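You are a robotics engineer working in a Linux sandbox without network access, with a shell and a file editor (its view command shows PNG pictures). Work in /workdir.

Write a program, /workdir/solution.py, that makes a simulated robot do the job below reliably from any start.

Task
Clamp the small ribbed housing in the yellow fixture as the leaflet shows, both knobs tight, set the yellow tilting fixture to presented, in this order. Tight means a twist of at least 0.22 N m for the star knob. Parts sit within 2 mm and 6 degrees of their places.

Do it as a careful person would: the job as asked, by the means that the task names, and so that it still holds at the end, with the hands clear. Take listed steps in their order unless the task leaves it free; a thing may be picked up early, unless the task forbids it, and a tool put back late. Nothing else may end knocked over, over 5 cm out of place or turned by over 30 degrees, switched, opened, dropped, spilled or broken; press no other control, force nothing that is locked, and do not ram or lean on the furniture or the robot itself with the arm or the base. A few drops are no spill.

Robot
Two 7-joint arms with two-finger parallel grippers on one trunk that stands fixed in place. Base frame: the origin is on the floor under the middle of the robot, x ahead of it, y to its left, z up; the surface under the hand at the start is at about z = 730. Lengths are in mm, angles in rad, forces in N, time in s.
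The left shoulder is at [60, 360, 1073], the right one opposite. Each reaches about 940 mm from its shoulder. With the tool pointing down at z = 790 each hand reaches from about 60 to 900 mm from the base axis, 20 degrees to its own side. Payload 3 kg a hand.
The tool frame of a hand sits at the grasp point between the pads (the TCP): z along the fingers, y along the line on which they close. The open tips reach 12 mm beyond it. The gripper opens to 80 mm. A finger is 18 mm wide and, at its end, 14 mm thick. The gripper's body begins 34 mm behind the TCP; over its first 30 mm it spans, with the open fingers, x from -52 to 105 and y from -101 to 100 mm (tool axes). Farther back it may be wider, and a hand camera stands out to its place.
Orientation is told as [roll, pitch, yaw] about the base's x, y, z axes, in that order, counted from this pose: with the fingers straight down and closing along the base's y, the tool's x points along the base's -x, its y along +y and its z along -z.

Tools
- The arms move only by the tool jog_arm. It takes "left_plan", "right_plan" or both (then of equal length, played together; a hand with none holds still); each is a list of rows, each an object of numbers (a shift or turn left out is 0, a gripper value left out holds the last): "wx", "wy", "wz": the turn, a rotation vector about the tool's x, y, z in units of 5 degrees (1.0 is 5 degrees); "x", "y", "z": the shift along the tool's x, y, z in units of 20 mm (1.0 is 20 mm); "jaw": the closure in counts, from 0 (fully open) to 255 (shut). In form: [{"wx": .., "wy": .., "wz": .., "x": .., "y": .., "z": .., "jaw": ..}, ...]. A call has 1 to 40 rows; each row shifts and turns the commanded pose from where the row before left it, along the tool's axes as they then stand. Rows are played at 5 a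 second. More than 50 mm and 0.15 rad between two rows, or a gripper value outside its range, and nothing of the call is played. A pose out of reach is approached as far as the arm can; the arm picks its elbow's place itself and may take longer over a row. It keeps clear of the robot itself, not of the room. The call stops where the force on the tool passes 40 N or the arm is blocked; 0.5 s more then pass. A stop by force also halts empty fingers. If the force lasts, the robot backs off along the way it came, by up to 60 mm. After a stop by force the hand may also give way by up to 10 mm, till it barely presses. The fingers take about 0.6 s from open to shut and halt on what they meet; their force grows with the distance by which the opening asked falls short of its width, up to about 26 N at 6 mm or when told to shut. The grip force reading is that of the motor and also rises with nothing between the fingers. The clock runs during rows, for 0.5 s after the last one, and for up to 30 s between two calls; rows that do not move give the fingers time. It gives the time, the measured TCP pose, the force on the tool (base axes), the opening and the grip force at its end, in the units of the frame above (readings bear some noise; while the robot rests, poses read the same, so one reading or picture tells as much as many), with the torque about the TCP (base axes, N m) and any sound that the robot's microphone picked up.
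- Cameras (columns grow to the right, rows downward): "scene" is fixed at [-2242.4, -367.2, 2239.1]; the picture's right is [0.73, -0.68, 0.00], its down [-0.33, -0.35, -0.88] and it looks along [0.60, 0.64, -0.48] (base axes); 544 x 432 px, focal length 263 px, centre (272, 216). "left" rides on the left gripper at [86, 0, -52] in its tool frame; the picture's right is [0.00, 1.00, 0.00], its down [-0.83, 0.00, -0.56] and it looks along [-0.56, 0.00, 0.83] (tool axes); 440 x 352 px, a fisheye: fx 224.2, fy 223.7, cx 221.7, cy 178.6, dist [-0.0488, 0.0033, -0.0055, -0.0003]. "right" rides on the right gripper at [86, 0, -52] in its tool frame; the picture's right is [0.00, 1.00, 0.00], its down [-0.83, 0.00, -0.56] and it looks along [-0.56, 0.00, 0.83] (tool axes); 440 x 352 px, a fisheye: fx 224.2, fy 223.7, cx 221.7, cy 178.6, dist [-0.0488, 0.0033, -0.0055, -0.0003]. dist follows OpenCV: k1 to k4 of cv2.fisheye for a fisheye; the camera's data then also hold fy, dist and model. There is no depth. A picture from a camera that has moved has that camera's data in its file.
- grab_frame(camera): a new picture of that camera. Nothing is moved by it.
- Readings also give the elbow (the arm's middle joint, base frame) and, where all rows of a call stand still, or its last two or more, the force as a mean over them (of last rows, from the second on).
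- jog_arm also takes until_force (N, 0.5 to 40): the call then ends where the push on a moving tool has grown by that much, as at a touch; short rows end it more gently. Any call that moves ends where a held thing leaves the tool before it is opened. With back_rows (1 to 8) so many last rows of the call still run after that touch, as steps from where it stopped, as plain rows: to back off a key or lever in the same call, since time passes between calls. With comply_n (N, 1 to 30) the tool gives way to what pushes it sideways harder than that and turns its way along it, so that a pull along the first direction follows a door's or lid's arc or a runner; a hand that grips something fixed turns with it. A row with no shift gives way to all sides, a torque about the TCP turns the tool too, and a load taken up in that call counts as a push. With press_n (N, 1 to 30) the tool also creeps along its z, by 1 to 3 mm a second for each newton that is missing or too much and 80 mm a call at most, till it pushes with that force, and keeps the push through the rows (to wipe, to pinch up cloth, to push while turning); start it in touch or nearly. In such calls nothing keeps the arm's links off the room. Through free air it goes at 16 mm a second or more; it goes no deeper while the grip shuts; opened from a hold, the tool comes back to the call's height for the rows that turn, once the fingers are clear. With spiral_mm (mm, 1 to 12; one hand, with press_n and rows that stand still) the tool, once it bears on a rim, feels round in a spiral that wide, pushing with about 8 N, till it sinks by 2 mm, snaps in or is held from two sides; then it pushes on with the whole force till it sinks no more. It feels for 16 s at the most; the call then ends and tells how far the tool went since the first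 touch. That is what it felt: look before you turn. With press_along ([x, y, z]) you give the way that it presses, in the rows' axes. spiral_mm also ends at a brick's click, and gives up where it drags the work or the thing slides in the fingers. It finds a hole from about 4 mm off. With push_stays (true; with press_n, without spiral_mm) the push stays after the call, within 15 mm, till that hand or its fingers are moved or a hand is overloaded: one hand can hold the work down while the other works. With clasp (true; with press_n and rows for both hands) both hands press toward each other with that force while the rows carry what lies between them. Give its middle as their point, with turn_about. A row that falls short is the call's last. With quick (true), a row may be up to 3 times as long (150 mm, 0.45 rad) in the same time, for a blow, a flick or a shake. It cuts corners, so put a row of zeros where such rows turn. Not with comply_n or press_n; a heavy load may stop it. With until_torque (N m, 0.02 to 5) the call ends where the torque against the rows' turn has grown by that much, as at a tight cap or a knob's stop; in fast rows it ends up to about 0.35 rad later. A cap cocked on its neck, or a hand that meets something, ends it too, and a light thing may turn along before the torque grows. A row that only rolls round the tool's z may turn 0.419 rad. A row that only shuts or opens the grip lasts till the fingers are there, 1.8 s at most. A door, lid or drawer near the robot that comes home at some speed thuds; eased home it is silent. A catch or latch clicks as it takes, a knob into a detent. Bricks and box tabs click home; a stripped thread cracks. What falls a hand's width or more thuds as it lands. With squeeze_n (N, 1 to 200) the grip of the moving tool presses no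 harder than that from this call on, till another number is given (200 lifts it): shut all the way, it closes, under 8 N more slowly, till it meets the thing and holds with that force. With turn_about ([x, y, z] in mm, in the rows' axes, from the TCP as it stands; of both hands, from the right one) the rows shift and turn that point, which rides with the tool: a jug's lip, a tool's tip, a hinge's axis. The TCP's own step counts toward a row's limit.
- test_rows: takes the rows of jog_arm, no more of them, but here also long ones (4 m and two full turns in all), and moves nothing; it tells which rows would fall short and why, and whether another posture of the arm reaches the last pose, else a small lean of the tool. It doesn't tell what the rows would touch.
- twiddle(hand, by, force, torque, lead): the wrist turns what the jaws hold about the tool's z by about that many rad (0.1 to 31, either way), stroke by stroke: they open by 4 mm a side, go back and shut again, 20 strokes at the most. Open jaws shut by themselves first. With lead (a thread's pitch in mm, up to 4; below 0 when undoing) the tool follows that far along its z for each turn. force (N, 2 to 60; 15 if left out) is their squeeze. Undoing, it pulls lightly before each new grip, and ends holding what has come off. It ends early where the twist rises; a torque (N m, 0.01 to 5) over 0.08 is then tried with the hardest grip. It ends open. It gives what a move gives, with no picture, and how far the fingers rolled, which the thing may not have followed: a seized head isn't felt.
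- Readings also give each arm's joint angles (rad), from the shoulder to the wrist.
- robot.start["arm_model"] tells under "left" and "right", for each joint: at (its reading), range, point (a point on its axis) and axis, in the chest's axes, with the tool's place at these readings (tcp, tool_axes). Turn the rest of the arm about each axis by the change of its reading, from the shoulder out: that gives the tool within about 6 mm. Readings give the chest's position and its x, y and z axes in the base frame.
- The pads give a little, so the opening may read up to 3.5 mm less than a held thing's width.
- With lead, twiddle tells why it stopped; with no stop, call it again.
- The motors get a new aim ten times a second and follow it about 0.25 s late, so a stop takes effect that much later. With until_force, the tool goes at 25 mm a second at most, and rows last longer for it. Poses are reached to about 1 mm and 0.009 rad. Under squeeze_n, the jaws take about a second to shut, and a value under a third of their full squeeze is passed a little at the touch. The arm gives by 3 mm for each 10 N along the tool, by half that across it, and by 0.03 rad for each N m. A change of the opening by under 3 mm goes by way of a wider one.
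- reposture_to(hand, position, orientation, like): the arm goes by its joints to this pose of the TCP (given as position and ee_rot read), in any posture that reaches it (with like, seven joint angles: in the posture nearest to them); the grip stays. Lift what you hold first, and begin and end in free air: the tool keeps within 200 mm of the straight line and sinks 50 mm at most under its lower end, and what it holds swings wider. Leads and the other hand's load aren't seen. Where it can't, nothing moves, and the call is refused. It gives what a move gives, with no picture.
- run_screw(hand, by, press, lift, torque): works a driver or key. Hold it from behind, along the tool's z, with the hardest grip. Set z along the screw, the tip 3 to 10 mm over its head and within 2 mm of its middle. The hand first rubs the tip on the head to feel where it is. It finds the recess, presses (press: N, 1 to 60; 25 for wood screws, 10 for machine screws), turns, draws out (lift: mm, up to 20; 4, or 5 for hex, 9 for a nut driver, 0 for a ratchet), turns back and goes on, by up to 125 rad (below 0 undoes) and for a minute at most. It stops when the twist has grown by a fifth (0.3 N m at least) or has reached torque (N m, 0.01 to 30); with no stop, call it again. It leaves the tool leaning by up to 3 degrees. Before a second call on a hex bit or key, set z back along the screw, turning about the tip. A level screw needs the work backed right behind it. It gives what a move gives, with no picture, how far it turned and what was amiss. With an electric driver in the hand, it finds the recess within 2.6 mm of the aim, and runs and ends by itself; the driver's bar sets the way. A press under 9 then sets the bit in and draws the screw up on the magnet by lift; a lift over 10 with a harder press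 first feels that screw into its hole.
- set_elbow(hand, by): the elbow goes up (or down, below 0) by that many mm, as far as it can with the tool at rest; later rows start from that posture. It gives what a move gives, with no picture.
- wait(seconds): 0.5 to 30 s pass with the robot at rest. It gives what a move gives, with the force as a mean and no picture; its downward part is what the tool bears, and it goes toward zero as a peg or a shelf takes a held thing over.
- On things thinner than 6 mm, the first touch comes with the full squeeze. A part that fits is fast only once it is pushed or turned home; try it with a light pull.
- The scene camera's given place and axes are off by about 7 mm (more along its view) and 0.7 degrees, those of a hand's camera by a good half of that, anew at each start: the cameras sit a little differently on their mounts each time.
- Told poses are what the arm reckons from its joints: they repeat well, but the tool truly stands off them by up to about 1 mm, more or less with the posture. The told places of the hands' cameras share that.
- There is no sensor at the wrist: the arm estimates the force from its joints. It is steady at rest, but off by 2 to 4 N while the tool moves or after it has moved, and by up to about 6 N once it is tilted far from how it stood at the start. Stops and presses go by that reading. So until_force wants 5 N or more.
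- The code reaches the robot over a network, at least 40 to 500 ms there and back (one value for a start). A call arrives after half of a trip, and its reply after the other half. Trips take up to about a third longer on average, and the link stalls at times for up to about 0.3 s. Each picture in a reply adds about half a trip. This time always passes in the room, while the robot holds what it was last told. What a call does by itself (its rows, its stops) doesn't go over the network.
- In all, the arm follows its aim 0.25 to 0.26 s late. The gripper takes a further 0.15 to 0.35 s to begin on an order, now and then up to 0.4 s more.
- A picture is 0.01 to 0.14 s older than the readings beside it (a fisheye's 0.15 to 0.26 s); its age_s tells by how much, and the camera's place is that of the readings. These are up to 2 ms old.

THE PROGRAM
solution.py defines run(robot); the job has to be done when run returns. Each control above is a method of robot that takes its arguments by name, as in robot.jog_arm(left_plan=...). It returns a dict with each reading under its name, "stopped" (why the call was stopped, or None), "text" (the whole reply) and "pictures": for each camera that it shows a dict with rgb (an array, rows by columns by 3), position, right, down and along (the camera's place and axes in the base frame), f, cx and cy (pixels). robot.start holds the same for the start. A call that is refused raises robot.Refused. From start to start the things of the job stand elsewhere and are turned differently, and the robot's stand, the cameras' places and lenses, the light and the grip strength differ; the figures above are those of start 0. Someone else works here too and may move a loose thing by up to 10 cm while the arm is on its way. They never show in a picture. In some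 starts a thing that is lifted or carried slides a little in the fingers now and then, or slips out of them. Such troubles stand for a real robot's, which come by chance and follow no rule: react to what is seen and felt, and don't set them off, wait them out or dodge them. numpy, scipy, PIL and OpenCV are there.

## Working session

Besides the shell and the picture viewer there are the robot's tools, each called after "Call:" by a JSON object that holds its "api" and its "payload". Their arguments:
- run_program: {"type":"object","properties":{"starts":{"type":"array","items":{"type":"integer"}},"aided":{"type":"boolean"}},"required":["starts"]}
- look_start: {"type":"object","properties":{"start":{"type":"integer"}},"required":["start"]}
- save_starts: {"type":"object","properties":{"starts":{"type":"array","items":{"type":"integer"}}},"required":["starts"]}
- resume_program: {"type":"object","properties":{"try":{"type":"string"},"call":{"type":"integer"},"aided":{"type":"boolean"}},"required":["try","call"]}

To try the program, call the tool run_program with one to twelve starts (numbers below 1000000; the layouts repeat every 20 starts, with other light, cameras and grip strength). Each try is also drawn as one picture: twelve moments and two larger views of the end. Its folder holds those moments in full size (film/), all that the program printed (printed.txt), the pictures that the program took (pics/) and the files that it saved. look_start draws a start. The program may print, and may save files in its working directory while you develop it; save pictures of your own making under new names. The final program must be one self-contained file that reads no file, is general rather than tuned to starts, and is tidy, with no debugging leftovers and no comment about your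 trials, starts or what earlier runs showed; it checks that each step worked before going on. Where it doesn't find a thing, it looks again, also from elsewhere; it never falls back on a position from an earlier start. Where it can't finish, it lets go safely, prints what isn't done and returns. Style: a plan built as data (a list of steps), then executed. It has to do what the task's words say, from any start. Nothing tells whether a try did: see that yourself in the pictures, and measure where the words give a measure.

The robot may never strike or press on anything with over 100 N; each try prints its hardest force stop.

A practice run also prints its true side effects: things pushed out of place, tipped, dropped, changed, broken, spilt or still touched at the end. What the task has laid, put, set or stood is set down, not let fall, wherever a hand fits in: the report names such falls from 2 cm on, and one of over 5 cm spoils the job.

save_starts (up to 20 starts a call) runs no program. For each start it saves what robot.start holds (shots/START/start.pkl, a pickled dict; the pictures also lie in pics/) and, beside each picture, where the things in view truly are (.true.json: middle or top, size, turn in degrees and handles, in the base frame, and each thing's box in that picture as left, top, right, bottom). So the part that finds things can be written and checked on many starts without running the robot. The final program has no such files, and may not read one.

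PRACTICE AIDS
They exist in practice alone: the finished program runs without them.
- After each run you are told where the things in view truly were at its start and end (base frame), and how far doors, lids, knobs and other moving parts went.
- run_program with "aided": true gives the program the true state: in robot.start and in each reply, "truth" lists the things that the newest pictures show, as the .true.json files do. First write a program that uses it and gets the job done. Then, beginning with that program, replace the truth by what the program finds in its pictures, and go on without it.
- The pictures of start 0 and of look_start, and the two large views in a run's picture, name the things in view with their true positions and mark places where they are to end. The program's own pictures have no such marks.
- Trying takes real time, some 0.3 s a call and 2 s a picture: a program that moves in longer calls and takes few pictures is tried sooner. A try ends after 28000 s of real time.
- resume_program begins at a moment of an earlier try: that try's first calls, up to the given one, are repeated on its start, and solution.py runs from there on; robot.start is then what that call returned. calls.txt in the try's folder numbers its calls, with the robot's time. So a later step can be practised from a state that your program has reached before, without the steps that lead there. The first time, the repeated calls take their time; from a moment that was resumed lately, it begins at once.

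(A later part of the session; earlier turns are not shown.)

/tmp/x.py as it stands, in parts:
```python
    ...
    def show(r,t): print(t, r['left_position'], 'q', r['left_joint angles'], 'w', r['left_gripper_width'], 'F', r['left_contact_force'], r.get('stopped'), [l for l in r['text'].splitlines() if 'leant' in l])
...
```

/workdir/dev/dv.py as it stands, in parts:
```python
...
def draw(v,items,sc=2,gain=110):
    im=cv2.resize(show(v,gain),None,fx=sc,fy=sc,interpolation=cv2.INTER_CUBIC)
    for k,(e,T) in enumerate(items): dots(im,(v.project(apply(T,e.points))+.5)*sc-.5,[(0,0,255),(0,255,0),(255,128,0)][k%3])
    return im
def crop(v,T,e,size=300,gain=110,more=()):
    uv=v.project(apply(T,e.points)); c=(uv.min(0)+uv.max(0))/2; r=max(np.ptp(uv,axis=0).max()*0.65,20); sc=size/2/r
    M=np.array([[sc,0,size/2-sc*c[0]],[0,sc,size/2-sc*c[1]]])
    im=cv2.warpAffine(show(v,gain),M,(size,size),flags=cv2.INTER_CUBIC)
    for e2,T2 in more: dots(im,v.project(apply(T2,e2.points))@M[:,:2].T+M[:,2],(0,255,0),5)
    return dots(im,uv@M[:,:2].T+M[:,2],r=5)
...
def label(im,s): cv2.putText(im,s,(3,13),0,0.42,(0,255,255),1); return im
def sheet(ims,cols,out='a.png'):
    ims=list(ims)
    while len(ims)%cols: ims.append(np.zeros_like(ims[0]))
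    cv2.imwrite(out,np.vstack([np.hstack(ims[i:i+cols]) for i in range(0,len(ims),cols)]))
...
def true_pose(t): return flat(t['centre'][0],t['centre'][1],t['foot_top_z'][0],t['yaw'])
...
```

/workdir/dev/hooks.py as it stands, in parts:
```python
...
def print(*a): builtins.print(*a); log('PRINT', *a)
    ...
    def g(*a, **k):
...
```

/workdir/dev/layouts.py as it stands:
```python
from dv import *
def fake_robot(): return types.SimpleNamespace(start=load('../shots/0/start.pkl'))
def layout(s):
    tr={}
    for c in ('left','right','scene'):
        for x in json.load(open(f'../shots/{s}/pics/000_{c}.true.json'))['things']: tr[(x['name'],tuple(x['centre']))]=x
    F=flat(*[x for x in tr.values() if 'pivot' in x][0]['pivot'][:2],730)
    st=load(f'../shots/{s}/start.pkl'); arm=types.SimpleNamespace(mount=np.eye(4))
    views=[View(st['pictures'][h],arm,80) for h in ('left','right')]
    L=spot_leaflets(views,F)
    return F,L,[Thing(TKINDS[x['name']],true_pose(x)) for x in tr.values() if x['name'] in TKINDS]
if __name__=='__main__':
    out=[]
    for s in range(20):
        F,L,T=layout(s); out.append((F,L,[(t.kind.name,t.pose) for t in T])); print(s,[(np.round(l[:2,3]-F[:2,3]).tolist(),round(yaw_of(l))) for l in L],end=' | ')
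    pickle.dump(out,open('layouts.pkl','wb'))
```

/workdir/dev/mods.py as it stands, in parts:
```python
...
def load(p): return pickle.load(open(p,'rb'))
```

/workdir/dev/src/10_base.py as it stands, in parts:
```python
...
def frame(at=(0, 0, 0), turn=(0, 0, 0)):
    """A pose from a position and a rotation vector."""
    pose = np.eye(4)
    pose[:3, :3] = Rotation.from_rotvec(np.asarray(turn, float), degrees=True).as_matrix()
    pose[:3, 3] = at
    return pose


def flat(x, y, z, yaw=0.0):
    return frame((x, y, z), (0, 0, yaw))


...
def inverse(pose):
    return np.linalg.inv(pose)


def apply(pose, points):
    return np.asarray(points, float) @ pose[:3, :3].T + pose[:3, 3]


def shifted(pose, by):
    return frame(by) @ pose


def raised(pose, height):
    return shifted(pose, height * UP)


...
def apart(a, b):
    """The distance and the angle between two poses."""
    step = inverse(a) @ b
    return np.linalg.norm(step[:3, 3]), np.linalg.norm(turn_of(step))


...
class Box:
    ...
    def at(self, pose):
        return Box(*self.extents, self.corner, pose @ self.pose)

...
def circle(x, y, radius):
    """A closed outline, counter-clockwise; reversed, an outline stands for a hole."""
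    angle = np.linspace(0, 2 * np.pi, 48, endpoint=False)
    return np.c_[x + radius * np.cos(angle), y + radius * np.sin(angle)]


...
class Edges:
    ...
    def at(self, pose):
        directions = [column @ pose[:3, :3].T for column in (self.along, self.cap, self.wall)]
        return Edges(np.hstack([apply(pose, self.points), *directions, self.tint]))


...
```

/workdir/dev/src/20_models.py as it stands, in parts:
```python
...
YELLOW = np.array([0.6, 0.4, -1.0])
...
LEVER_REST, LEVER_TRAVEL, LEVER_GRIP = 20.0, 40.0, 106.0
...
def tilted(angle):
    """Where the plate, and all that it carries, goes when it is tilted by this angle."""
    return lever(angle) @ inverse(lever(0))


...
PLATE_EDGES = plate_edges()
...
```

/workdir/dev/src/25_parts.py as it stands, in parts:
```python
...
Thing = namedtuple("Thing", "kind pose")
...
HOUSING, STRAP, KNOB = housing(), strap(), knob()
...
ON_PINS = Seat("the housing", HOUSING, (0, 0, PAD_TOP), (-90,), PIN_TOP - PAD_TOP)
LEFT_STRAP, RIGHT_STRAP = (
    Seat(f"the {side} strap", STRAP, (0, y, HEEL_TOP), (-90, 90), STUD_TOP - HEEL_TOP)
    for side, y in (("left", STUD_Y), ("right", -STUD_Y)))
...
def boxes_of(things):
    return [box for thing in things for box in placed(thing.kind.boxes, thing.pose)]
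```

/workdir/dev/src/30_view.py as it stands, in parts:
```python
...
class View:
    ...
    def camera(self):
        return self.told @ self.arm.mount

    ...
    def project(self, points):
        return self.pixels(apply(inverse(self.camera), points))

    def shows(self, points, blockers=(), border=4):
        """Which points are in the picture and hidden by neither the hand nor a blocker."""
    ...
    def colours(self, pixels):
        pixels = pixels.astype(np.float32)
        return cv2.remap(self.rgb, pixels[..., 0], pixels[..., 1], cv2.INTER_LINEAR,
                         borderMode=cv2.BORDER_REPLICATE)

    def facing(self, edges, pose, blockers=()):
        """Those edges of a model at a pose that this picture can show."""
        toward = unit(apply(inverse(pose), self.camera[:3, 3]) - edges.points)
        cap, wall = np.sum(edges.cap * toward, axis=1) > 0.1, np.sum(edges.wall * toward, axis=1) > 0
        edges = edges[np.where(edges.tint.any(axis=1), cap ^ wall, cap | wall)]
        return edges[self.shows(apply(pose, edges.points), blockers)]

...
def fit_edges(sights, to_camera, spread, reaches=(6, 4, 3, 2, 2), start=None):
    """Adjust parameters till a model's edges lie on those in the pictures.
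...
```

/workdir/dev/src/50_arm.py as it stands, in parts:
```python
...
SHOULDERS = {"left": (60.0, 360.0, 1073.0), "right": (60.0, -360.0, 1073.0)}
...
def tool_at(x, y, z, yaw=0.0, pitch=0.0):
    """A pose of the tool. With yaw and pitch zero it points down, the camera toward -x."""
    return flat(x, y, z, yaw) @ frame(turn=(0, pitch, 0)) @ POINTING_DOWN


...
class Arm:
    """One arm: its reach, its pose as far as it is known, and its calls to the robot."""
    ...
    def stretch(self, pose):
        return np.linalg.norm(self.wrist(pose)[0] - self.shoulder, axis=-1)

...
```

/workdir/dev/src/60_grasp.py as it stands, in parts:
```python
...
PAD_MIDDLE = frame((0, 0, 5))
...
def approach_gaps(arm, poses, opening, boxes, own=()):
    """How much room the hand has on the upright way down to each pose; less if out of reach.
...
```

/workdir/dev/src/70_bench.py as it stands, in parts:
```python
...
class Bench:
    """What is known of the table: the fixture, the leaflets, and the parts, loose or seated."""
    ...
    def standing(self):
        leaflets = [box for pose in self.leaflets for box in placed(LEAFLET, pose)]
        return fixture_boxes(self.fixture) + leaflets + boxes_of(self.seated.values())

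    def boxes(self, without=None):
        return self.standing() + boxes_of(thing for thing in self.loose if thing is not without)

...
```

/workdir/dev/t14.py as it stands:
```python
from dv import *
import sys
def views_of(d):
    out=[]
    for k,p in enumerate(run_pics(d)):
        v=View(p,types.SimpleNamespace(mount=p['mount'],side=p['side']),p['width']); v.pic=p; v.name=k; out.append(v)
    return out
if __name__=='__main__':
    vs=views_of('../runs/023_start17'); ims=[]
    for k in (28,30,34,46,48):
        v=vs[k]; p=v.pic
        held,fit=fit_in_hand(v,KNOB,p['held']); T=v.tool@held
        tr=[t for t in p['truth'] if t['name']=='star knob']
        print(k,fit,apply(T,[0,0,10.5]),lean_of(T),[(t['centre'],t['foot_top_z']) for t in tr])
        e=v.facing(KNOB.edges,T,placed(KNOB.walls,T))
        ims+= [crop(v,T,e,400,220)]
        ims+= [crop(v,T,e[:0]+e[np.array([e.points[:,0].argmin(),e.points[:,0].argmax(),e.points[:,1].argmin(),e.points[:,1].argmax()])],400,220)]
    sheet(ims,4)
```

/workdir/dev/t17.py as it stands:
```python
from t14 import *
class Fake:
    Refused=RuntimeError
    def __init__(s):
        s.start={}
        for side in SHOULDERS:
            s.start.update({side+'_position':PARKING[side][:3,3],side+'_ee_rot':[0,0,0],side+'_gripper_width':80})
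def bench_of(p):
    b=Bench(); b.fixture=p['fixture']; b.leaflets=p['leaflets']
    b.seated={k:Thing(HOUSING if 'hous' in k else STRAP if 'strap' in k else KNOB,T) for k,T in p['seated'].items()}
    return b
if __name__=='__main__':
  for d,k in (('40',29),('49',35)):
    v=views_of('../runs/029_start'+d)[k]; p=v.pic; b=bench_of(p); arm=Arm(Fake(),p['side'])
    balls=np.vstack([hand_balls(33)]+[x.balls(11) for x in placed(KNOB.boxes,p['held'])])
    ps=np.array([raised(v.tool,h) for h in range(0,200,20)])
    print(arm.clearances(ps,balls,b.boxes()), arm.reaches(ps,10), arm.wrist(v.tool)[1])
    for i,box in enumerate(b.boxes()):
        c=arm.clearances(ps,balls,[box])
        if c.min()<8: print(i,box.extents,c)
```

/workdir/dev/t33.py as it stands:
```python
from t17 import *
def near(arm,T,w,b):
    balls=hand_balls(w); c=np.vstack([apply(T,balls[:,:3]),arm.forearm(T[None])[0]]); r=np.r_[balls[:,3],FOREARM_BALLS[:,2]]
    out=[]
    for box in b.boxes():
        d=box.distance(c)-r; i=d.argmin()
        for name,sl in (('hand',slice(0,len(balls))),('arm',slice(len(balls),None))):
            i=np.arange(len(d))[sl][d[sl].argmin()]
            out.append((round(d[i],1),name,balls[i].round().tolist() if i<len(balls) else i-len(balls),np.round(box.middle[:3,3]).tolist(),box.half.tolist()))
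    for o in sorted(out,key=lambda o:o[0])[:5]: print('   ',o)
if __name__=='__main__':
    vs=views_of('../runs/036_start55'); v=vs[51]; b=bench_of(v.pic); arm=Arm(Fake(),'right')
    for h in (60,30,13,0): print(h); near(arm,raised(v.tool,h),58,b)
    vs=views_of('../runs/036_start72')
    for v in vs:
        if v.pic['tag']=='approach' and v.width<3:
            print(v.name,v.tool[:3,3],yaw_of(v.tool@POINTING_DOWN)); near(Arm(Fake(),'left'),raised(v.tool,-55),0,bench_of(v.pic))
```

```bash
cd /workdir/runs; sed -n 186,210p 039_start96/log.txt | cut -c1-240; echo; sed -n 189,211p 039_start116/log.txt | cut -c1-240; echo; sed -n 277,298p 039_start136/log.txt | cut -c1-240; echo; sed -n 148,167p 039_start115/log.txt | cut -c1-240; sed -n 255,272p 039_start96/calls.txt | cut -c1-300
```

```text
[244 500s]   stop left  the torque grew by the amount asked; the commande [728.0, 11.0, 865.0] F [ 2.3 -1.2  1.8] T [-0.31  0.23  0.25] w 33.0
[255 531s]   wind False turns 5.30 (5.3, 0.35, 20) 
[255 531s] install the right knob
[255 531s]   easiest_carry knob2 [838, -76, 730]y40 right [839, -59, 768]y174t19 (0, 0, 0, False) open 0 -> drag [850, -96, 730]y40 cost 18.4 (10.9)
[255 531s] approach 
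[259 548s]   grip right 0.0 21.2
[261 556s]   elbow [ 369.1 -282.  1145.2] -0.038 -> [ 369.1 -282.  1145.2] -0.038
[263 558s]   pic 46 approach right [839, -58, 826]y174t19
[263 558s]   notice k[838, -74, 730]y40 
[263 558s] drag 
[264 561s]   feel left 0.0 
[265 563s]   stop right  the force on the tool changed by as much as was a [840.0, -59.0, 768.0] F [-0.6 -1.4 -1.6] T [ 0.28 -0.02  0.07] w 0.0
[266 565s]   stop right  the force on the tool changed by as much as was a [840.0, -59.0, 768.0] F [-2.  -0.5 -0.5] T [ 0.08 -0.17  0.13] w 0.0
[266 565s]   feel left 8.9 
[268 568s] look_for 
[272 578s]   pic 47 look_for right [735, -115, 938]y-0t20
[275 582s]   pic 48 look_for right [736, -127, 1030]y60t20
[275 582s] examine 
[275 582s]   strangers [[856.0, -92.0], [890.0, -104.0], [862.0, -128.0]] 
[278 586s]   pic 49 examine right [813, -105, 870]y-0t0
[283 594s]   pic 50 examine right [813, -106, 870]y140t0
[288 601s]   pic 51 examine right [814, -106, 830]y-160t0
[288 601s]   identify ('knob8', '[851, -96, 730]y89') (2.7)
[288 601s]   easiest_carry None (9.6)
[288 601s] PRINT   trouble: no knob is in sight and within reach

[256 482s]   wind False turns 5.30 (5.3, 0.35, 20) 
[256 482s] install the right knob
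[256 482s]   easiest_carry knob2 [836, -75, 730]y40 right [837, -59, 768]y178t20 (0, 0, 0, False) open 0 -> drag [856, -110, 730]y40 cost 19.2 (10.9)
[256 482s] approach 
[260 500s]   grip right 0.0 27.7
[262 508s]   elbow [ 367.  -282.9 1155.1] 0.026 -> [ 367.  -282.9 1155.1] 0.026
[264 510s]   pic 46 approach right [837, -57, 828]y178t20
[264 510s]   notice k[838, -74, 730]y40 
[264 510s] drag 
[265 513s]   feel left 0.0 
[266 515s]   stop right  the force on the tool changed by as much as was a [838.0, -59.0, 768.0] F [-0.5  0.8  2.2] T [-0.26 -0.1   0.03] w 0.0
[267 516s]   stop right  the force on the tool changed by as much as was a [838.0, -59.0, 768.0] F [-2.2 -1.1  1. ] T [-0.08 -0.25  0.15] w 0.0
[267 516s]   feel left 9.2 
[269 521s] look_for 
[274 532s]   pic 47 look_for right [738, -128, 940]y-0t20
[277 536s]   pic 48 look_for right [742, -138, 1030]y60t20
[277 536s] examine 
[277 536s]   strangers [[865.0, -102.0], [901.0, -106.0], [877.0, -136.0]] 
[280 538s]   pic 49 examine right [816, -118, 830]y40t0
[284 544s]   pic 50 examine right [808, -121, 979]y160t0
[287 547s]   pic 51 examine right [815, -117, 830]y-160t0
[287 547s]   identify ('knob6', '[858, -106, 730]y105') (2.5)
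[287 547s]   easiest_carry None (8.3)

[424 740s] install the right knob
[424 740s]   easiest_carry knob2 [836, -74, 730]y42 right [836, -55, 767]y-180t16 (0, 0, 0, False) open 0 -> drag [856, -108, 730]y42 cost 19.1 (12.3)
[424 740s] approach 
[428 758s]   grip right 0.0 14.7
[429 765s]   elbow [ 358.  -251.  1148.9] 0.227 -> [ 358.  -251.  1148.9] 0.227
[431 766s]   pic 85 approach right [836, -55, 827]y180t16
[431 766s]   notice k[838, -74, 730]y38 
[431 766s] drag 
[432 769s]   feel left 0.0 
[433 771s]   stop right  the force on the tool changed by as much as was a [836.0, -56.0, 767.0] F [0.8 1.  0.1] T [-0.2   0.12 -0.09] w 0.0
[434 772s]   stop right  the force on the tool changed by as much as was a [835.0, -56.0, 766.0] F [ 0.7  1.7 -0.2] T [-0.23  0.19 -0.12] w 0.0
[434 772s]   feel left 9.0 
[436 777s] look_for 
[441 788s]   pic 86 look_for right [738, -127, 940]y0t20
[444 791s]   pic 87 look_for right [739, -136, 1029]y60t20
[444 791s] examine 
[444 791s]   strangers [[861.0, -117.0], [1029.0, -213.0], [999.0, -193.0]] 
[447 795s]   pic 88 examine right [821, -129, 870]y-0t0
[452 802s]   pic 89 examine right [821, -129, 870]y120t0
[457 808s]   pic 90 examine right [820, -130, 830]y-160t0
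[457 808s]   identify ('knob2', '[857, -118, 730]y29') (3.0)
[457 808s]   easiest_carry knob2 [857, -118, 730]y29 right [856, -117, 752]y159t20 (0, 130, 34, True) open 58 -> seat [728, -149, 851]y-91 cost 4.9 

[199 377s] install the right knob
[199 377s]   easiest_carry knob2 [829, -132, 730]y37 right [841, -124, 771]y129t48 (0, 0, 0, False) open 0 -> drag [797, -187, 730]y37 cost 15.9 (14.2)
[199 377s] approach 
[203 399s]   grip right 0.0 34.1
[205 406s]   elbow [ 367.1 -336.9 1181.9] 0.75 -> [ 367.1 -336.9 1181.9] 0.75
[207 408s]   pic 38 approach right [842, -123, 833]y129t49
[207 408s]   notice k[831, -133, 730]y39 
[207 408s] drag 
[208 412s]   feel left 0.0 
[209 414s]   stop right  the force on the tool changed by as much as was a [842.0, -124.0, 771.0] F [ 1.6 -1.5  0.7] T [-0.19 -0.04  0.27] w 0.0
[210 415s]   stop right  the force on the tool changed by as much as was a [841.0, -124.0, 771.0] F [ 1.9 -1.1 -0.8] T [-0.14  0.04  0.26] w 0.0
[210 415s]   feel left 9.2 
[212 421s] look_for 
[217 432s]   pic 39 look_for right [755, -193, 939]y-0t20
[220 436s]   pic 40 look_for right [761, -195, 1031]y60t20
[220 436s] examine 
[220 436s]   strangers [[799.0, -181.0], [985.0, -195.0], [951.0, -181.0]] 
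[224 443s]   pic 41 examine right [800, -181, 830]y-40t0
[229 453s]   pic 42 examine right [800, -181, 830]y140t0
[229 453s]   identify None (2.0)
255 530.9 s jog_arm
256 542.1 s test_rows
257 546.0 s jog_arm
258 546.4 s test_rows
259 548.5 s jog_arm
260 555.1 s jog_arm
261 556.2 s set_elbow
262 557.5 s jog_arm
263 557.8 s grab_frame
264 561.3 s jog_arm
265 563.1 s jog_arm
266 564.7 s jog_arm
267 566.7 s jog_arm
268 568.5 s jog_arm
269 568.8 s test_rows
270 570.9 s jog_arm
271 577.9 s jog_arm
272 578.1 s grab_frame
```

```bash
cd /workdir/dev; cat > t38.py <<'EOF'
from t17 import *
ims=[]
for s,ks in (('96',None),('116',None)):
    vs=views_of('../runs/039_start'+s)
    i=[k for k,v in enumerate(vs) if v.pic['tag']=='approach' and v.width<3][-1]
    for v in vs[i:i+3]:
        ims.append(label(cv2.resize(show(v),None,fx=1.3,fy=1.3),f'{s} {v.name}'))
        print(s,v.name,[(t['name'],t['centre'],t.get('tilt'),t['foot_top_z']) for t in v.pic['truth'] if 'knob' in t['name']])
sheet(ims,3)
EOF
python t38.py
```

```text
96 46 [('star knob', [837.0, -74.0, 740.0], 0, [730.0, 751.0]), ('star knob', [728.0, 12.0, 855.0], 0, [845.0, 866.0])]
96 47 [('star knob', [851.0, -99.0, 743.0], 41, [723.0, 764.0]), ('star knob', [728.0, 12.0, 855.0], 0, [845.0, 866.0])]
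96 48 [('star knob', [851.0, -99.0, 743.0], 41, [723.0, 764.0]), ('star knob', [728.0, 12.0, 855.0], 0, [845.0, 866.0])]
116 46 [('star knob', [837.0, -74.0, 740.0], 0, [730.0, 751.0]), ('star knob', [728.0, 12.0, 855.0], 0, [845.0, 866.0])]
116 47 [('star knob', [859.0, -110.0, 743.0], 41, [723.0, 764.0]), ('star knob', [728.0, 12.0, 855.0], 0, [845.0, 866.0])]
116 48 [('star knob', [859.0, -110.0, 743.0], 41, [723.0, 764.0]), ('star knob', [728.0, 12.0, 855.0], 0, [845.0, 866.0])]
```

View /workdir/dev/a.png

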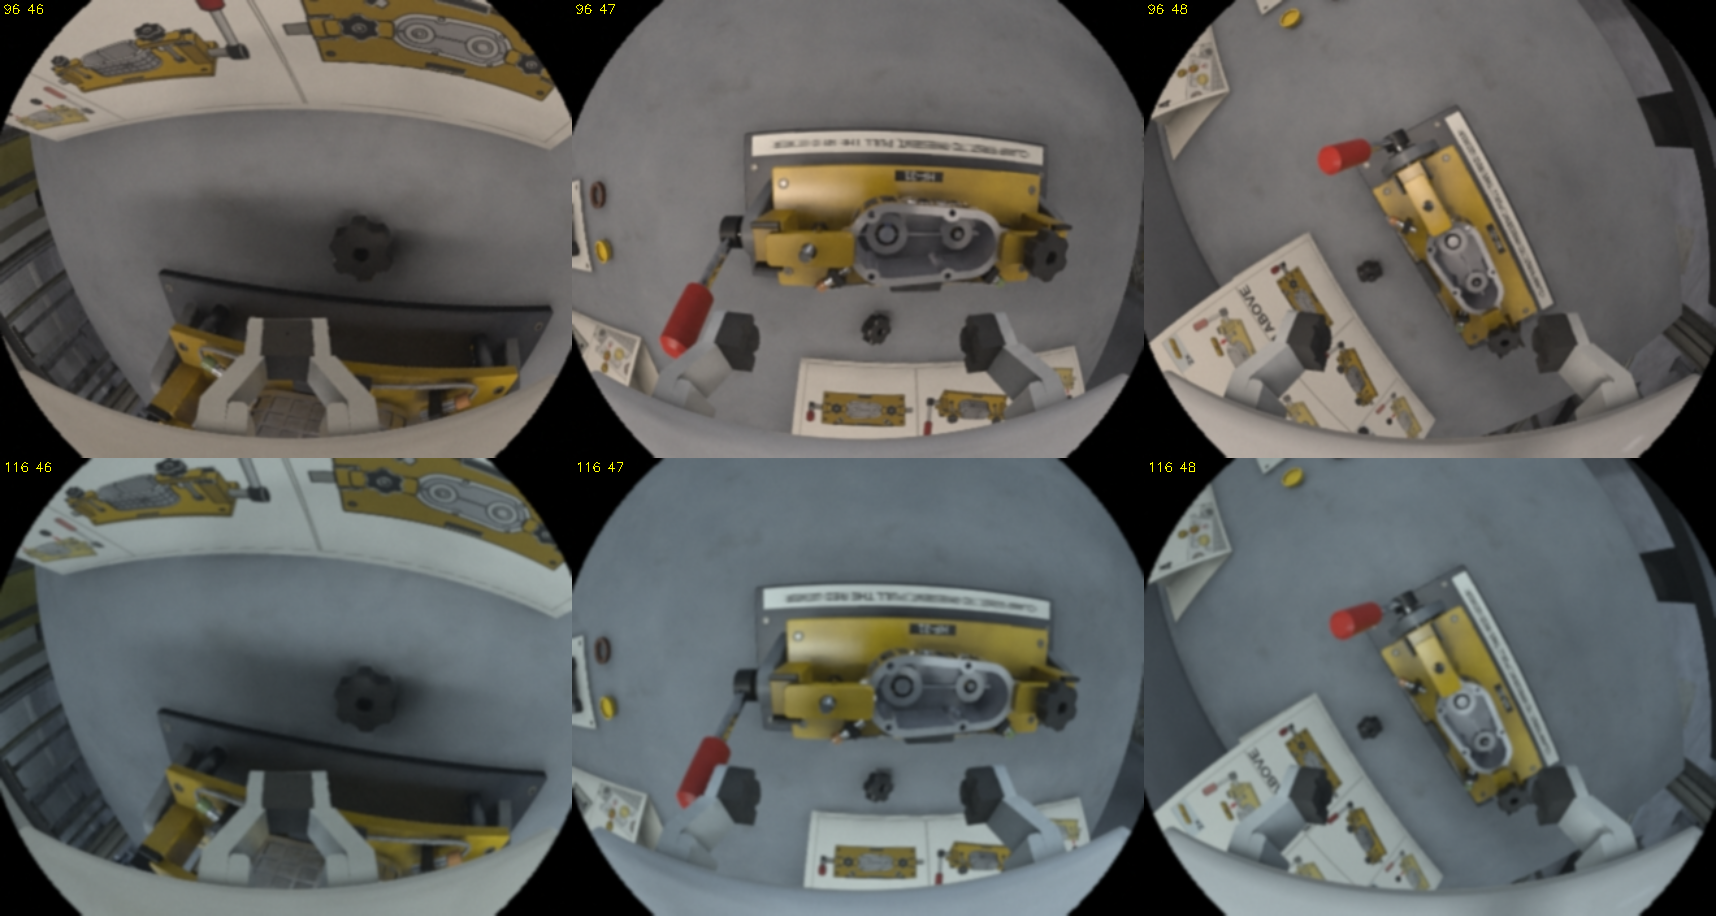

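```bash
cd /workdir/dev; cat > t39.py <<'EOF'
from t17 import *
rows=[]; ims=[]
def col(view,pose,r,z):
    top, table = (np.median(view.colours(view.project(apply(pose, points))[None])[0], axis=0)
                  for points in ([(*p,z) for p in circle(0,0,r)[::2]], [(*point, 0) for point in circle(0, 0, 45)]))
    ratio = top / np.maximum(table, 0.01)
    return round(float(ratio.mean()),2), round(float(ratio @ YELLOW / max(ratio.mean(), 0.01)),2)
for d in sorted(glob.glob('../runs/039_start*')):
    vs=views_of(d); n=0
    for v in vs:
        p=v.pic
        if p['held'] is not None or p['fixture'] is None: continue
        b=bench_of(p)
        for t in (p['truth'] or []):
            if t['name'] in('star knob','oil seal') and t['foot_top_z'][0]<731 and t.get('tilt',0)<3:
                T=true_pose(t); dist=apart(v.camera,T)[0]
                if dist>420 or not v.shows(raised(T,21)[None,:3,3],b.standing(),25)[0]: continue
                z=t['foot_top_z'][1]-730
                rows.append((t['name'],round(dist),*col(v,T,10,z),*col(v,T,13,z),*col(v,T,16,z)))
                if 'knob' not in t['name'] and n<2 and dist<380: n+=1; ims.append(label(crop(v,T,KNOB.edges[::30],200),f'{d[-3:]} {dist:.0f}')); last=t
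print(last)
for n in ('oil seal','star knob'):
    a=np.array([r[1:] for r in rows if r[0]==n]); print(n,len(a)); print(np.percentile(a,[0,5,25,50,75,95,100],axis=0))
sheet(ims,8)
EOF
python t39.py
```

```text
{'name': 'oil seal', 'centre': [688.0, -503.0, 736.0], 'size': [40.0, 40.0, 12.0], 'yaw': -90.0, 'tilt': 0, 'foot_top_z': [730.0, 742.0]}
oil seal 38
[[163.     0.37   0.03   0.44   0.11   0.54   0.06]
 [168.     0.4    0.05   0.45   0.13   0.61   0.1 ]
 [324.75   0.45   0.09   0.51   0.21   0.63   0.16]
 [367.     0.51   0.17   0.55   0.26   0.7    0.2 ]
 [403.75   0.63   0.29   0.58   0.3    0.87   0.21]
 [413.15   0.73   0.37   0.73   0.34   1.14   0.25]
 [418.     0.76   0.38   0.78   0.41   1.43   0.3 ]]
star knob 290
[[129.     0.34  -0.62   0.35  -0.61   0.4   -0.67]
 [161.9    0.46   0.     0.46  -0.01   0.47  -0.03]
 [216.25   0.51   0.04   0.51   0.04   0.54   0.02]
 [304.     0.54   0.05   0.55   0.05   0.6    0.03]
 [348.     0.6    0.06   0.61   0.06   0.67   0.05]
 [408.1    0.8    0.08   0.81   0.07   0.84   0.06]
 [420.     1.02   0.11   0.98   0.1    0.98   0.1 ]]
```

View /workdir/dev/a.png

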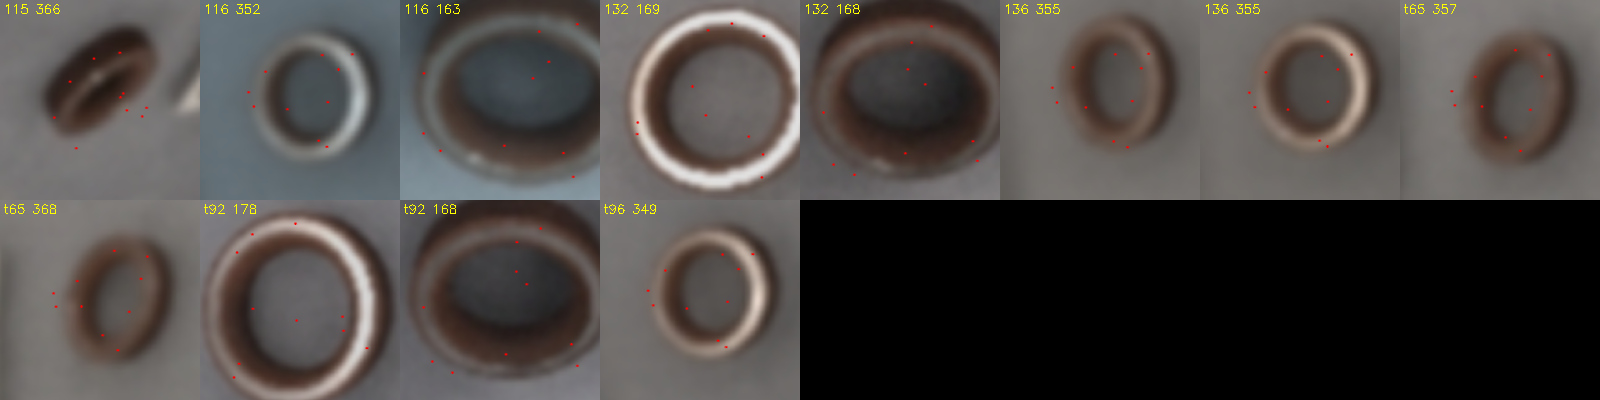

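```bash
cd /workdir/dev; cat > t39.py <<'EOF'
from t17 import *
rows=[]; ims=[]
disc=np.array([(*p,21) for r in (7,10,13) for p in circle(0,0,r)[::3]])
def col(view,pose):
    c=view.colours(view.project(apply(pose, disc))[None])[0]
    table=np.median(view.colours(view.project(apply(pose, [(*point, 0) for point in circle(0, 0, 45)]))[None])[0], axis=0)
    r=c/np.maximum(table,0.01); y=r@YELLOW/np.maximum(r.mean(1),0.01); m=r.mean(0); md=np.median(r,axis=0)
    return m.mean(), m@YELLOW/m.mean(), md@YELLOW/md.mean(), np.percentile(y,75), np.percentile((r[:,0]-r[:,1])/r.mean(1),75)
for d in sorted(glob.glob('../runs/03[69]_start*')):
    vs=views_of(d); n=0
    for v in vs:
        p=v.pic
        if p['held'] is not None or p['fixture'] is None: continue
        b=bench_of(p)
        for t in (p['truth'] or []):
            if t['name'] in('star knob','oil seal','wide bore plug') and t['foot_top_z'][0]<731 and t.get('tilt',0)<3:
                T=true_pose(t); dist=apart(v.camera,T)[0]
                if dist>480 or not v.shows(raised(T,21)[None,:3,3],b.standing(),25)[0]: continue
                z=t['foot_top_z'][1]-730
                if 'knob' not in t['name']:
                    ray=raised(T,z)[:3,3]-v.camera[:3,3]; T=shifted(T,ray*[1,1,0]*(21-z)/ray[2])
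                rows.append((t['name'],dist,*col(v,T)))
for n in ('oil seal','wide bore plug','star knob'):
    a=np.array([r[1:] for r in rows if r[0]==n]); print(n,len(a)); print(np.percentile(a,[0,2,5,25,50,75,95,98,100],axis=0))
L=load('layouts.pkl'); P=np.array([apply(inverse(F),p[:3,3]) for F,_,T in L for n,p in T]); print(P.min(0),P.max(0))
EOF
python t39.py
```

```text
oil seal 76
[[162.89   0.43   0.06   0.03   0.08   0.05]
 [167.59   0.44   0.07   0.04   0.09   0.08]
 [175.53   0.45   0.07   0.04   0.1    0.08]
 [359.88   0.53   0.1    0.06   0.16   0.14]
 [411.82   0.61   0.13   0.11   0.25   0.24]
 [430.04   0.76   0.18   0.25   0.32   0.32]
 [439.96   0.86   0.29   0.33   0.37   0.36]
 [467.2    0.89   0.31   0.36   0.38   0.36]
 [476.59   0.92   0.32   0.36   0.38   0.37]]
wide bore plug 105
[[202.81   0.73   0.49   0.55   0.66   0.2 ]
 [220.67   0.75   0.63   0.64   0.69   0.21]
 [260.76   0.81   0.64   0.67   0.7    0.22]
 [371.22   0.91   0.71   0.72   0.75   0.23]
 [424.05   0.99   0.85   0.85   0.93   0.26]
 [443.51   1.1    0.94   0.94   1.01   0.28]
 [461.96   1.17   0.99   0.96   1.07   0.31]
 [463.16   1.18   1.01   0.98   1.08   0.32]
 [472.19   1.21   1.03   0.99   1.22   0.35]]
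star knob 670
[[128.9    0.35  -0.72  -0.7   -0.71  -0.41]
 [153.76   0.42  -0.18  -0.17  -0.17  -0.  ]
 [161.07   0.46  -0.05  -0.05  -0.04   0.01]
 [255.55   0.51   0.04   0.04   0.04   0.03]
 [332.69   0.54   0.05   0.05   0.06   0.04]
 [413.94   0.61   0.06   0.06   0.07   0.04]
 [463.62   0.81   0.07   0.07   0.08   0.05]
 [474.29   0.9    0.07   0.08   0.08   0.05]
 [479.89   1.23   0.12   0.11   0.16   0.21]]
[-249. -357.    0.] [210. 366.   0.]
```

```bash
cd /workdir/dev; cat > t40.py <<'EOF'
from layouts import *
from t17 import Fake
from t33 import near
LY=load('layouts.pkl')
for s,xy in((15,(830,-131)),(16,(837,-74))):
  for seated in (0,1):
    F,L,T=LY[s]; arms=[Arm(Fake(),x) for x in SHOULDERS]; b=Bench(); b.fixture,b.leaflets=F,L
    if seated:
        for seat in (ON_PINS,LEFT_STRAP,RIGHT_STRAP): b.seated[seat.name]=Thing(seat.kind,F@flat(*seat.place,-90))
    P=min((p for n,p in T if n=='knob'),key=lambda p:np.linalg.norm(p[:2,3]-xy)); th=Thing(KNOB,P)
    arm=arms[1]; print('---',s,seated,F[:2,3],P[:2,3],[l[:2,3] for l in L])
    for name,ch,mk,op in (('grip',list(itertools.product(range(0,360,5),range(-45,46,3))),lambda y,t: flat(*P[:3,3])@tool_at(0,0,max(17,2+7*math.cos(math.radians(t))+9*abs(math.sin(math.radians(t)))),y,t)@inverse(PAD_MIDDLE),47),
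        ('edge y',list(itertools.product(range(0,360,5),range(-45,46,3))),lambda y,t: flat(*P[:3,3])@tool_at(0,0,21,y,t)@frame((9*np.sign(t),0,-12)),0),
        ('edge x',list(itertools.product(range(0,360,5),range(-30,31,3))),lambda y,t: flat(*P[:3,3])@tool_at(0,0,21,y,0)@frame(turn=(t,0,0))@frame((0,-14*np.sign(t),-12)),0)):
        poses=np.array([mk(*c) for c in ch]); g=approach_gaps(arm,poses,op,b.boxes(),boxes_of([th]))
        o=np.argsort(-g); print(name,[(round(g[i],1),ch[i]) for i in o[:5]],(g>2.5).sum(),sorted({ch[i][0] for i in np.where(g>2.5)[0]}), round(float(apply(poses[o[0]],list(itertools.product((9,-9),(14,-14),[12])))[:,2].min()),1), arm.stretch(poses[o[0]]))
        if name=='grip': near(arm,poses[o[0]],op,b)
EOF
python t40.py
```

```text
--- 15 0 [678. -18.] [ 830. -131.] [array([887.69,  18.48]), array([ 876.8 , -622.23])]
grip [(np.float64(0.4), (125, 36)), (np.float64(0.2), (120, 30)), (np.float64(0.2), (300, -30)), (np.float64(0.1), (125, 33)), (np.float64(-0.5), (300, -27))] 0 [] 736.0 703.5687969383189
    (np.float64(0.4), 'arm', np.int64(1), [678.0, -98.0, 822.0], [4.5, 4.5, 36.0])
    (np.float64(1.1), 'hand', [-16.0, 86.0, -76.0, 16.0], [678.0, -18.0, 781.0], [52.0, 120.0, 5.0])
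    (np.float64(3.5), 'hand', [-16.0, 64.0, -84.0, 16.0], [716.0, -87.0, 796.0], [16.5, 8.0, 10.5])
    (np.float64(4.8), 'hand', [-16.0, 86.0, -84.0, 16.0], [678.0, -146.0, 798.0], [28.0, 6.5, 23.0])
    (np.float64(7.0), 'hand', [-1.0, 86.0, -50.0, 16.0], [678.0, -146.0, 757.0], [46.0, 6.5, 18.0])
edge y [(np.float64(5.1), (300, -36)), (np.float64(5.1), (120, 36)), (np.float64(4.2), (120, 33)), (np.float64(4.2), (300, -33)), (np.float64(3.9), (125, 39))] 8 [120, 125, 300] 751.0 710.175576251317
edge x [(np.float64(4.7), (30, 30)), (np.float64(3.8), (30, 27)), (np.float64(1.4), (5, -30)), (np.float64(0.8), (215, -30)), (np.float64(0.8), (35, 30))] 2 [30] 751.0 710.1978856756725
--- 15 1 [678. -18.] [ 830. -131.] [array([887.69,  18.48]), array([ 876.8 , -622.23])]
grip [(np.float64(-0.5), (120, 27)), (np.float64(-0.5), (300, -27)), (np.float64(-0.8), (120, 30)), (np.float64(-0.8), (300, -30)), (np.float64(-2.8), (120, 24))] 0 [] 736.7 712.5015572279034
    (np.float64(-0.5), 'hand', [1.0, -86.0, -50.0, 16.0], [936.0, 19.0, 862.0], [141.0, 210.0, 3.0])
    (np.float64(1.8), 'arm', np.int64(0), [711.0, -171.0, 889.0], [11.0, 11.0, 25.5])
    (np.float64(3.2), 'arm', np.int64(1), [678.0, -98.0, 839.0], [30.0, 11.0, 5.0])
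    (np.float64(4.9), 'hand', [-1.0, 86.0, -50.0, 16.0], [678.0, -18.0, 781.0], [52.0, 120.0, 5.0])
    (np.float64(6.5), 'arm', np.int64(1), [678.0, -18.0, 812.0], [55.0, 28.0, 22.0])
edge y [(np.float64(4.2), (300, -33)), (np.float64(4.2), (120, 33)), (np.float64(3.2), (120, 30)), (np.float64(3.2), (300, -30)), (np.float64(2.4), (125, 30))] 4 [120, 300] 751.0 710.0212341467725
edge x [(np.float64(4.7), (30, 30)), (np.float64(3.8), (30, 27)), (np.float64(1.4), (5, -30)), (np.float64(0.8), (215, -30)), (np.float64(0.8), (35, 30))] 2 [30] 751.0 710.1978856756725
--- 16 0 [728. -68.] [837. -74.] [array([920.62,  16.7 ]), array([ 927.57, -671.92])]
grip [(np.float64(-2.9), (5, -33)), (np.float64(-2.9), (10, -33)), (np.float64(-2.9), (25, -33)), (np.float64(-2.9), (20, -33)), (np.float64(-2.9), (75, -33))] 0 [] 736.2 670.3157242914784
    (np.float64(-16.8), 'hand', [16.0, 86.0, -76.0, 16.0], [766.0, 1.0, 796.0], [16.5, 8.0, 10.5])
    (np.float64(-15.5), 'hand', [78.0, 0.0, -88.0, 12.0], [728.0, -68.0, 781.0], [52.0, 120.0, 5.0])
    (np.float64(-13.9), 'hand', [32.0, 0.0, -72.0, 12.0], [772.0, -68.0, 791.0], [6.5, 22.5, 5.0])
    (np.float64(-11.2), 'hand', [16.0, -64.0, -76.0, 16.0], [766.0, -137.0, 796.0], [16.5, 8.0, 10.5])
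    (np.float64(-9.9), 'hand', [91.0, 0.0, -53.0, 16.0], [716.0, -68.0, 735.0], [77.0, 166.0, 5.0])
edge y [(np.float64(2.9), (200, 15)), (np.float64(2.4), (180, 15)), (np.float64(2.4), (195, 15)), (np.float64(2.2), (185, 15)), (np.float64(2.2), (175, 15))] 1 [200] 751.0 707.1969763261038
edge x [(np.float64(4.4), (345, -24)), (np.float64(2.2), (165, 24)), (np.float64(2.1), (165, 27)), (np.float64(2.1), (345, -27)), (np.float64(-0.2), (340, -21))] 1 [345] 751.0 712.8271046782793
--- 16 1 [728. -68.] [837. -74.] [array([920.62,  16.7 ]), array([ 927.57, -671.92])]
grip [(np.float64(-2.9), (5, -33)), (np.float64(-2.9), (0, -33)), (np.float64(-2.9), (350, -33)), (np.float64(-2.9), (355, -33)), (np.float64(-2.9), (75, -33))] 0 [] 736.2 670.3157242914784
    (np.float64(-21.0), 'hand', [47.0, 0.0, -88.0, 12.0], [728.0, -68.0, 812.0], [55.0, 28.0, 22.0])
    (np.float64(-16.8), 'hand', [16.0, 86.0, -76.0, 16.0], [766.0, 1.0, 796.0], [16.5, 8.0, 10.5])
    (np.float64(-15.5), 'hand', [78.0, 0.0, -88.0, 12.0], [728.0, -68.0, 781.0], [52.0, 120.0, 5.0])
    (np.float64(-13.9), 'hand', [32.0, 0.0, -72.0, 12.0], [772.0, -68.0, 791.0], [6.5, 22.5, 5.0])
    (np.float64(-11.2), 'hand', [16.0, -64.0, -76.0, 16.0], [766.0, -137.0, 796.0], [16.5, 8.0, 10.5])
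edge y [(np.float64(2.9), (200, 15)), (np.float64(2.4), (180, 15)), (np.float64(2.4), (195, 15)), (np.float64(2.2), (185, 15)), (np.float64(2.2), (175, 15))] 1 [200] 751.0 707.1969763261038
edge x [(np.float64(2.2), (165, 24)), (np.float64(2.1), (165, 27)), (np.float64(-0.2), (160, 21)), (np.float64(-1.0), (165, 30)), (np.float64(-1.1), (170, 30))] 0 [] 751.0 712.8271046782794
```

```bash
cd /workdir/dev; cat > t41.py <<'EOF'
from t17 import *
ims=[]
def tilt2(views,fixture,edges,spread):
    def fitted(guess):
        sights = [(view, view.facing(edges, fixture @ tilted(guess))) for view in views]
        fit = fit_edges(sights, lambda v, view: inverse(view.camera) @ fixture @ tilted(guess + v[0]) @ frame(v[1:]), spread)
        return round(fit.support,2), round(guess + fit.values[0],1), fit.values[1:].round(1).tolist()
    return max(map(fitted, np.arange(0, LEVER_TRAVEL + 1, 5)))
H=HOUSING.edges[HOUSING.edges.points[:,2]>40].at(flat(*ON_PINS.place,-90))
for d in sorted(glob.glob('../runs/03[69]_start*')):
    vs=[v for v in views_of(d) if v.pic['tag']=='present'][:2]
    if not vs: continue
    F=vs[0].pic['fixture']
    print(d[-8:],tilt2(vs,F,PLATE_EDGES,(4,1,1,.5)),tilt2(vs,F,PLATE_EDGES+H,(4,1,1,.5)),tilt2(vs,F,PLATE_EDGES+H,(4,.3,1,.3)))
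    if d.endswith(('136','t75')): ims+=[draw(v,[(v.facing(PLATE_EDGES+H,F@tilted(40)),F@tilted(40))]) for v in vs]
sheet(ims,2)
EOF
python t41.py
```

```text
_start58 (np.float64(0.47), np.float64(39.5), [1.0, -0.8, 0.1]) (np.float64(0.54), np.float64(40.3), [0.7, -1.0, 0.2]) (np.float64(0.53), np.float64(40.3), [0.5, -1.0, 0.0])
_start59 (np.float64(0.48), np.float64(39.5), [0.7, -0.1, -0.1]) (np.float64(0.56), np.float64(40.2), [0.4, -0.2, 0.2]) (np.float64(0.56), np.float64(40.2), [0.3, -0.2, 0.0])
_start60 (np.float64(0.47), np.float64(39.0), [1.7, 0.7, -0.2]) (np.float64(0.54), np.float64(40.0), [1.3, 0.6, -0.1]) (np.float64(0.54), np.float64(39.9), [1.1, 0.6, -0.2])
_start66 (np.float64(0.48), np.float64(39.2), [2.0, 0.8, -0.3]) (np.float64(0.55), np.float64(39.9), [1.7, 0.8, -0.2]) (np.float64(0.54), np.float64(39.7), [1.3, 0.8, -0.3])
_start67 (np.float64(0.49), np.float64(40.0), [1.9, 1.0, -0.3]) (np.float64(0.58), np.float64(40.4), [1.7, 0.8, -0.2]) (np.float64(0.57), np.float64(40.2), [1.5, 0.8, -0.3])
_start68 (np.float64(0.46), np.float64(38.2), [0.4, -0.4, 0.2]) (np.float64(0.54), np.float64(39.3), [-0.0, -0.5, 0.2]) (np.float64(0.54), np.float64(39.3), [-0.0, -0.5, 0.1])
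_start69 (np.float64(0.45), np.float64(39.0), [1.7, -0.4, -0.1]) (np.float64(0.55), np.float64(39.4), [1.5, -0.6, -0.0]) (np.float64(0.54), np.float64(39.3), [1.3, -0.6, -0.2])
_start70 (np.float64(0.47), np.float64(39.1), [1.0, 0.1, 0.1]) (np.float64(0.55), np.float64(40.0), [0.6, -0.1, 0.2]) (np.float64(0.55), np.float64(40.0), [0.5, -0.1, -0.0])
_start74 (np.float64(0.43), np.float64(38.8), [1.5, -1.1, -0.3]) (np.float64(0.5), np.float64(39.8), [1.1, -1.1, -0.3]) (np.float64(0.49), np.float64(39.5), [0.9, -1.1, -0.2])
start112 (np.float64(0.5), np.float64(39.3), [0.7, -0.4, -0.1]) (np.float64(0.58), np.float64(40.2), [0.3, -0.4, 0.1]) (np.float64(0.58), np.float64(40.2), [0.3, -0.4, 0.0])
start115 (np.float64(0.44), np.float64(38.7), [0.5, -0.4, -0.1]) (np.float64(0.52), np.float64(39.8), [0.0, -0.4, -0.1]) (np.float64(0.52), np.float64(39.8), [0.0, -0.4, -0.0])
start132 (np.float64(0.44), np.float64(38.8), [0.6, -0.4, -0.2]) (np.float64(0.51), np.float64(40.2), [0.1, -0.5, -0.2]) (np.float64(0.51), np.float64(40.2), [0.1, -0.5, -0.1])
start136 (np.float64(0.43), np.float64(36.6), [-0.8, -0.1, -0.1]) (np.float64(0.5), np.float64(38.6), [-1.8, -0.2, -0.0]) (np.float64(0.46), np.float64(39.2), [-1.0, -0.3, 0.1])
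_start62 (np.float64(0.46), np.float64(37.9), [0.4, -0.2, 0.0]) (np.float64(0.5), np.float64(39.6), [-0.3, -0.3, 0.1]) (np.float64(0.5), np.float64(39.6), [-0.2, -0.3, 0.1])
_start65 (np.float64(0.45), np.float64(38.2), [0.7, 0.2, 0.1]) (np.float64(0.49), np.float64(39.4), [0.2, 0.1, 0.2]) (np.float64(0.49), np.float64(39.4), [0.1, 0.1, 0.1])
_start75 (np.float64(0.49), np.float64(38.3), [-0.1, -0.1, 0.0]) (np.float64(0.56), np.float64(39.6), [-0.7, -0.5, 0.2]) (np.float64(0.56), np.float64(39.6), [-0.6, -0.5, 0.2])
_start77 (np.float64(0.44), np.float64(38.2), [1.1, 1.1, 0.2]) (np.float64(0.49), np.float64(39.2), [0.6, 1.0, 0.2]) (np.float64(0.49), np.float64(39.2), [0.5, 1.0, -0.0])
_start92 (np.float64(0.41), np.float64(38.2), [0.9, 1.1, -0.1]) (np.float64(0.47), np.float64(39.8), [0.2, 0.2, 0.0]) (np.float64(0.47), np.float64(39.8), [0.1, 0.2, -0.0])
_start95 (np.float64(0.42), np.float64(38.2), [-0.5, 0.4, 0.3]) (np.float64(0.46), np.float64(39.5), [-1.0, 0.1, 0.4]) (np.float64(0.45), np.float64(39.8), [-0.8, 0.1, 0.2])
```

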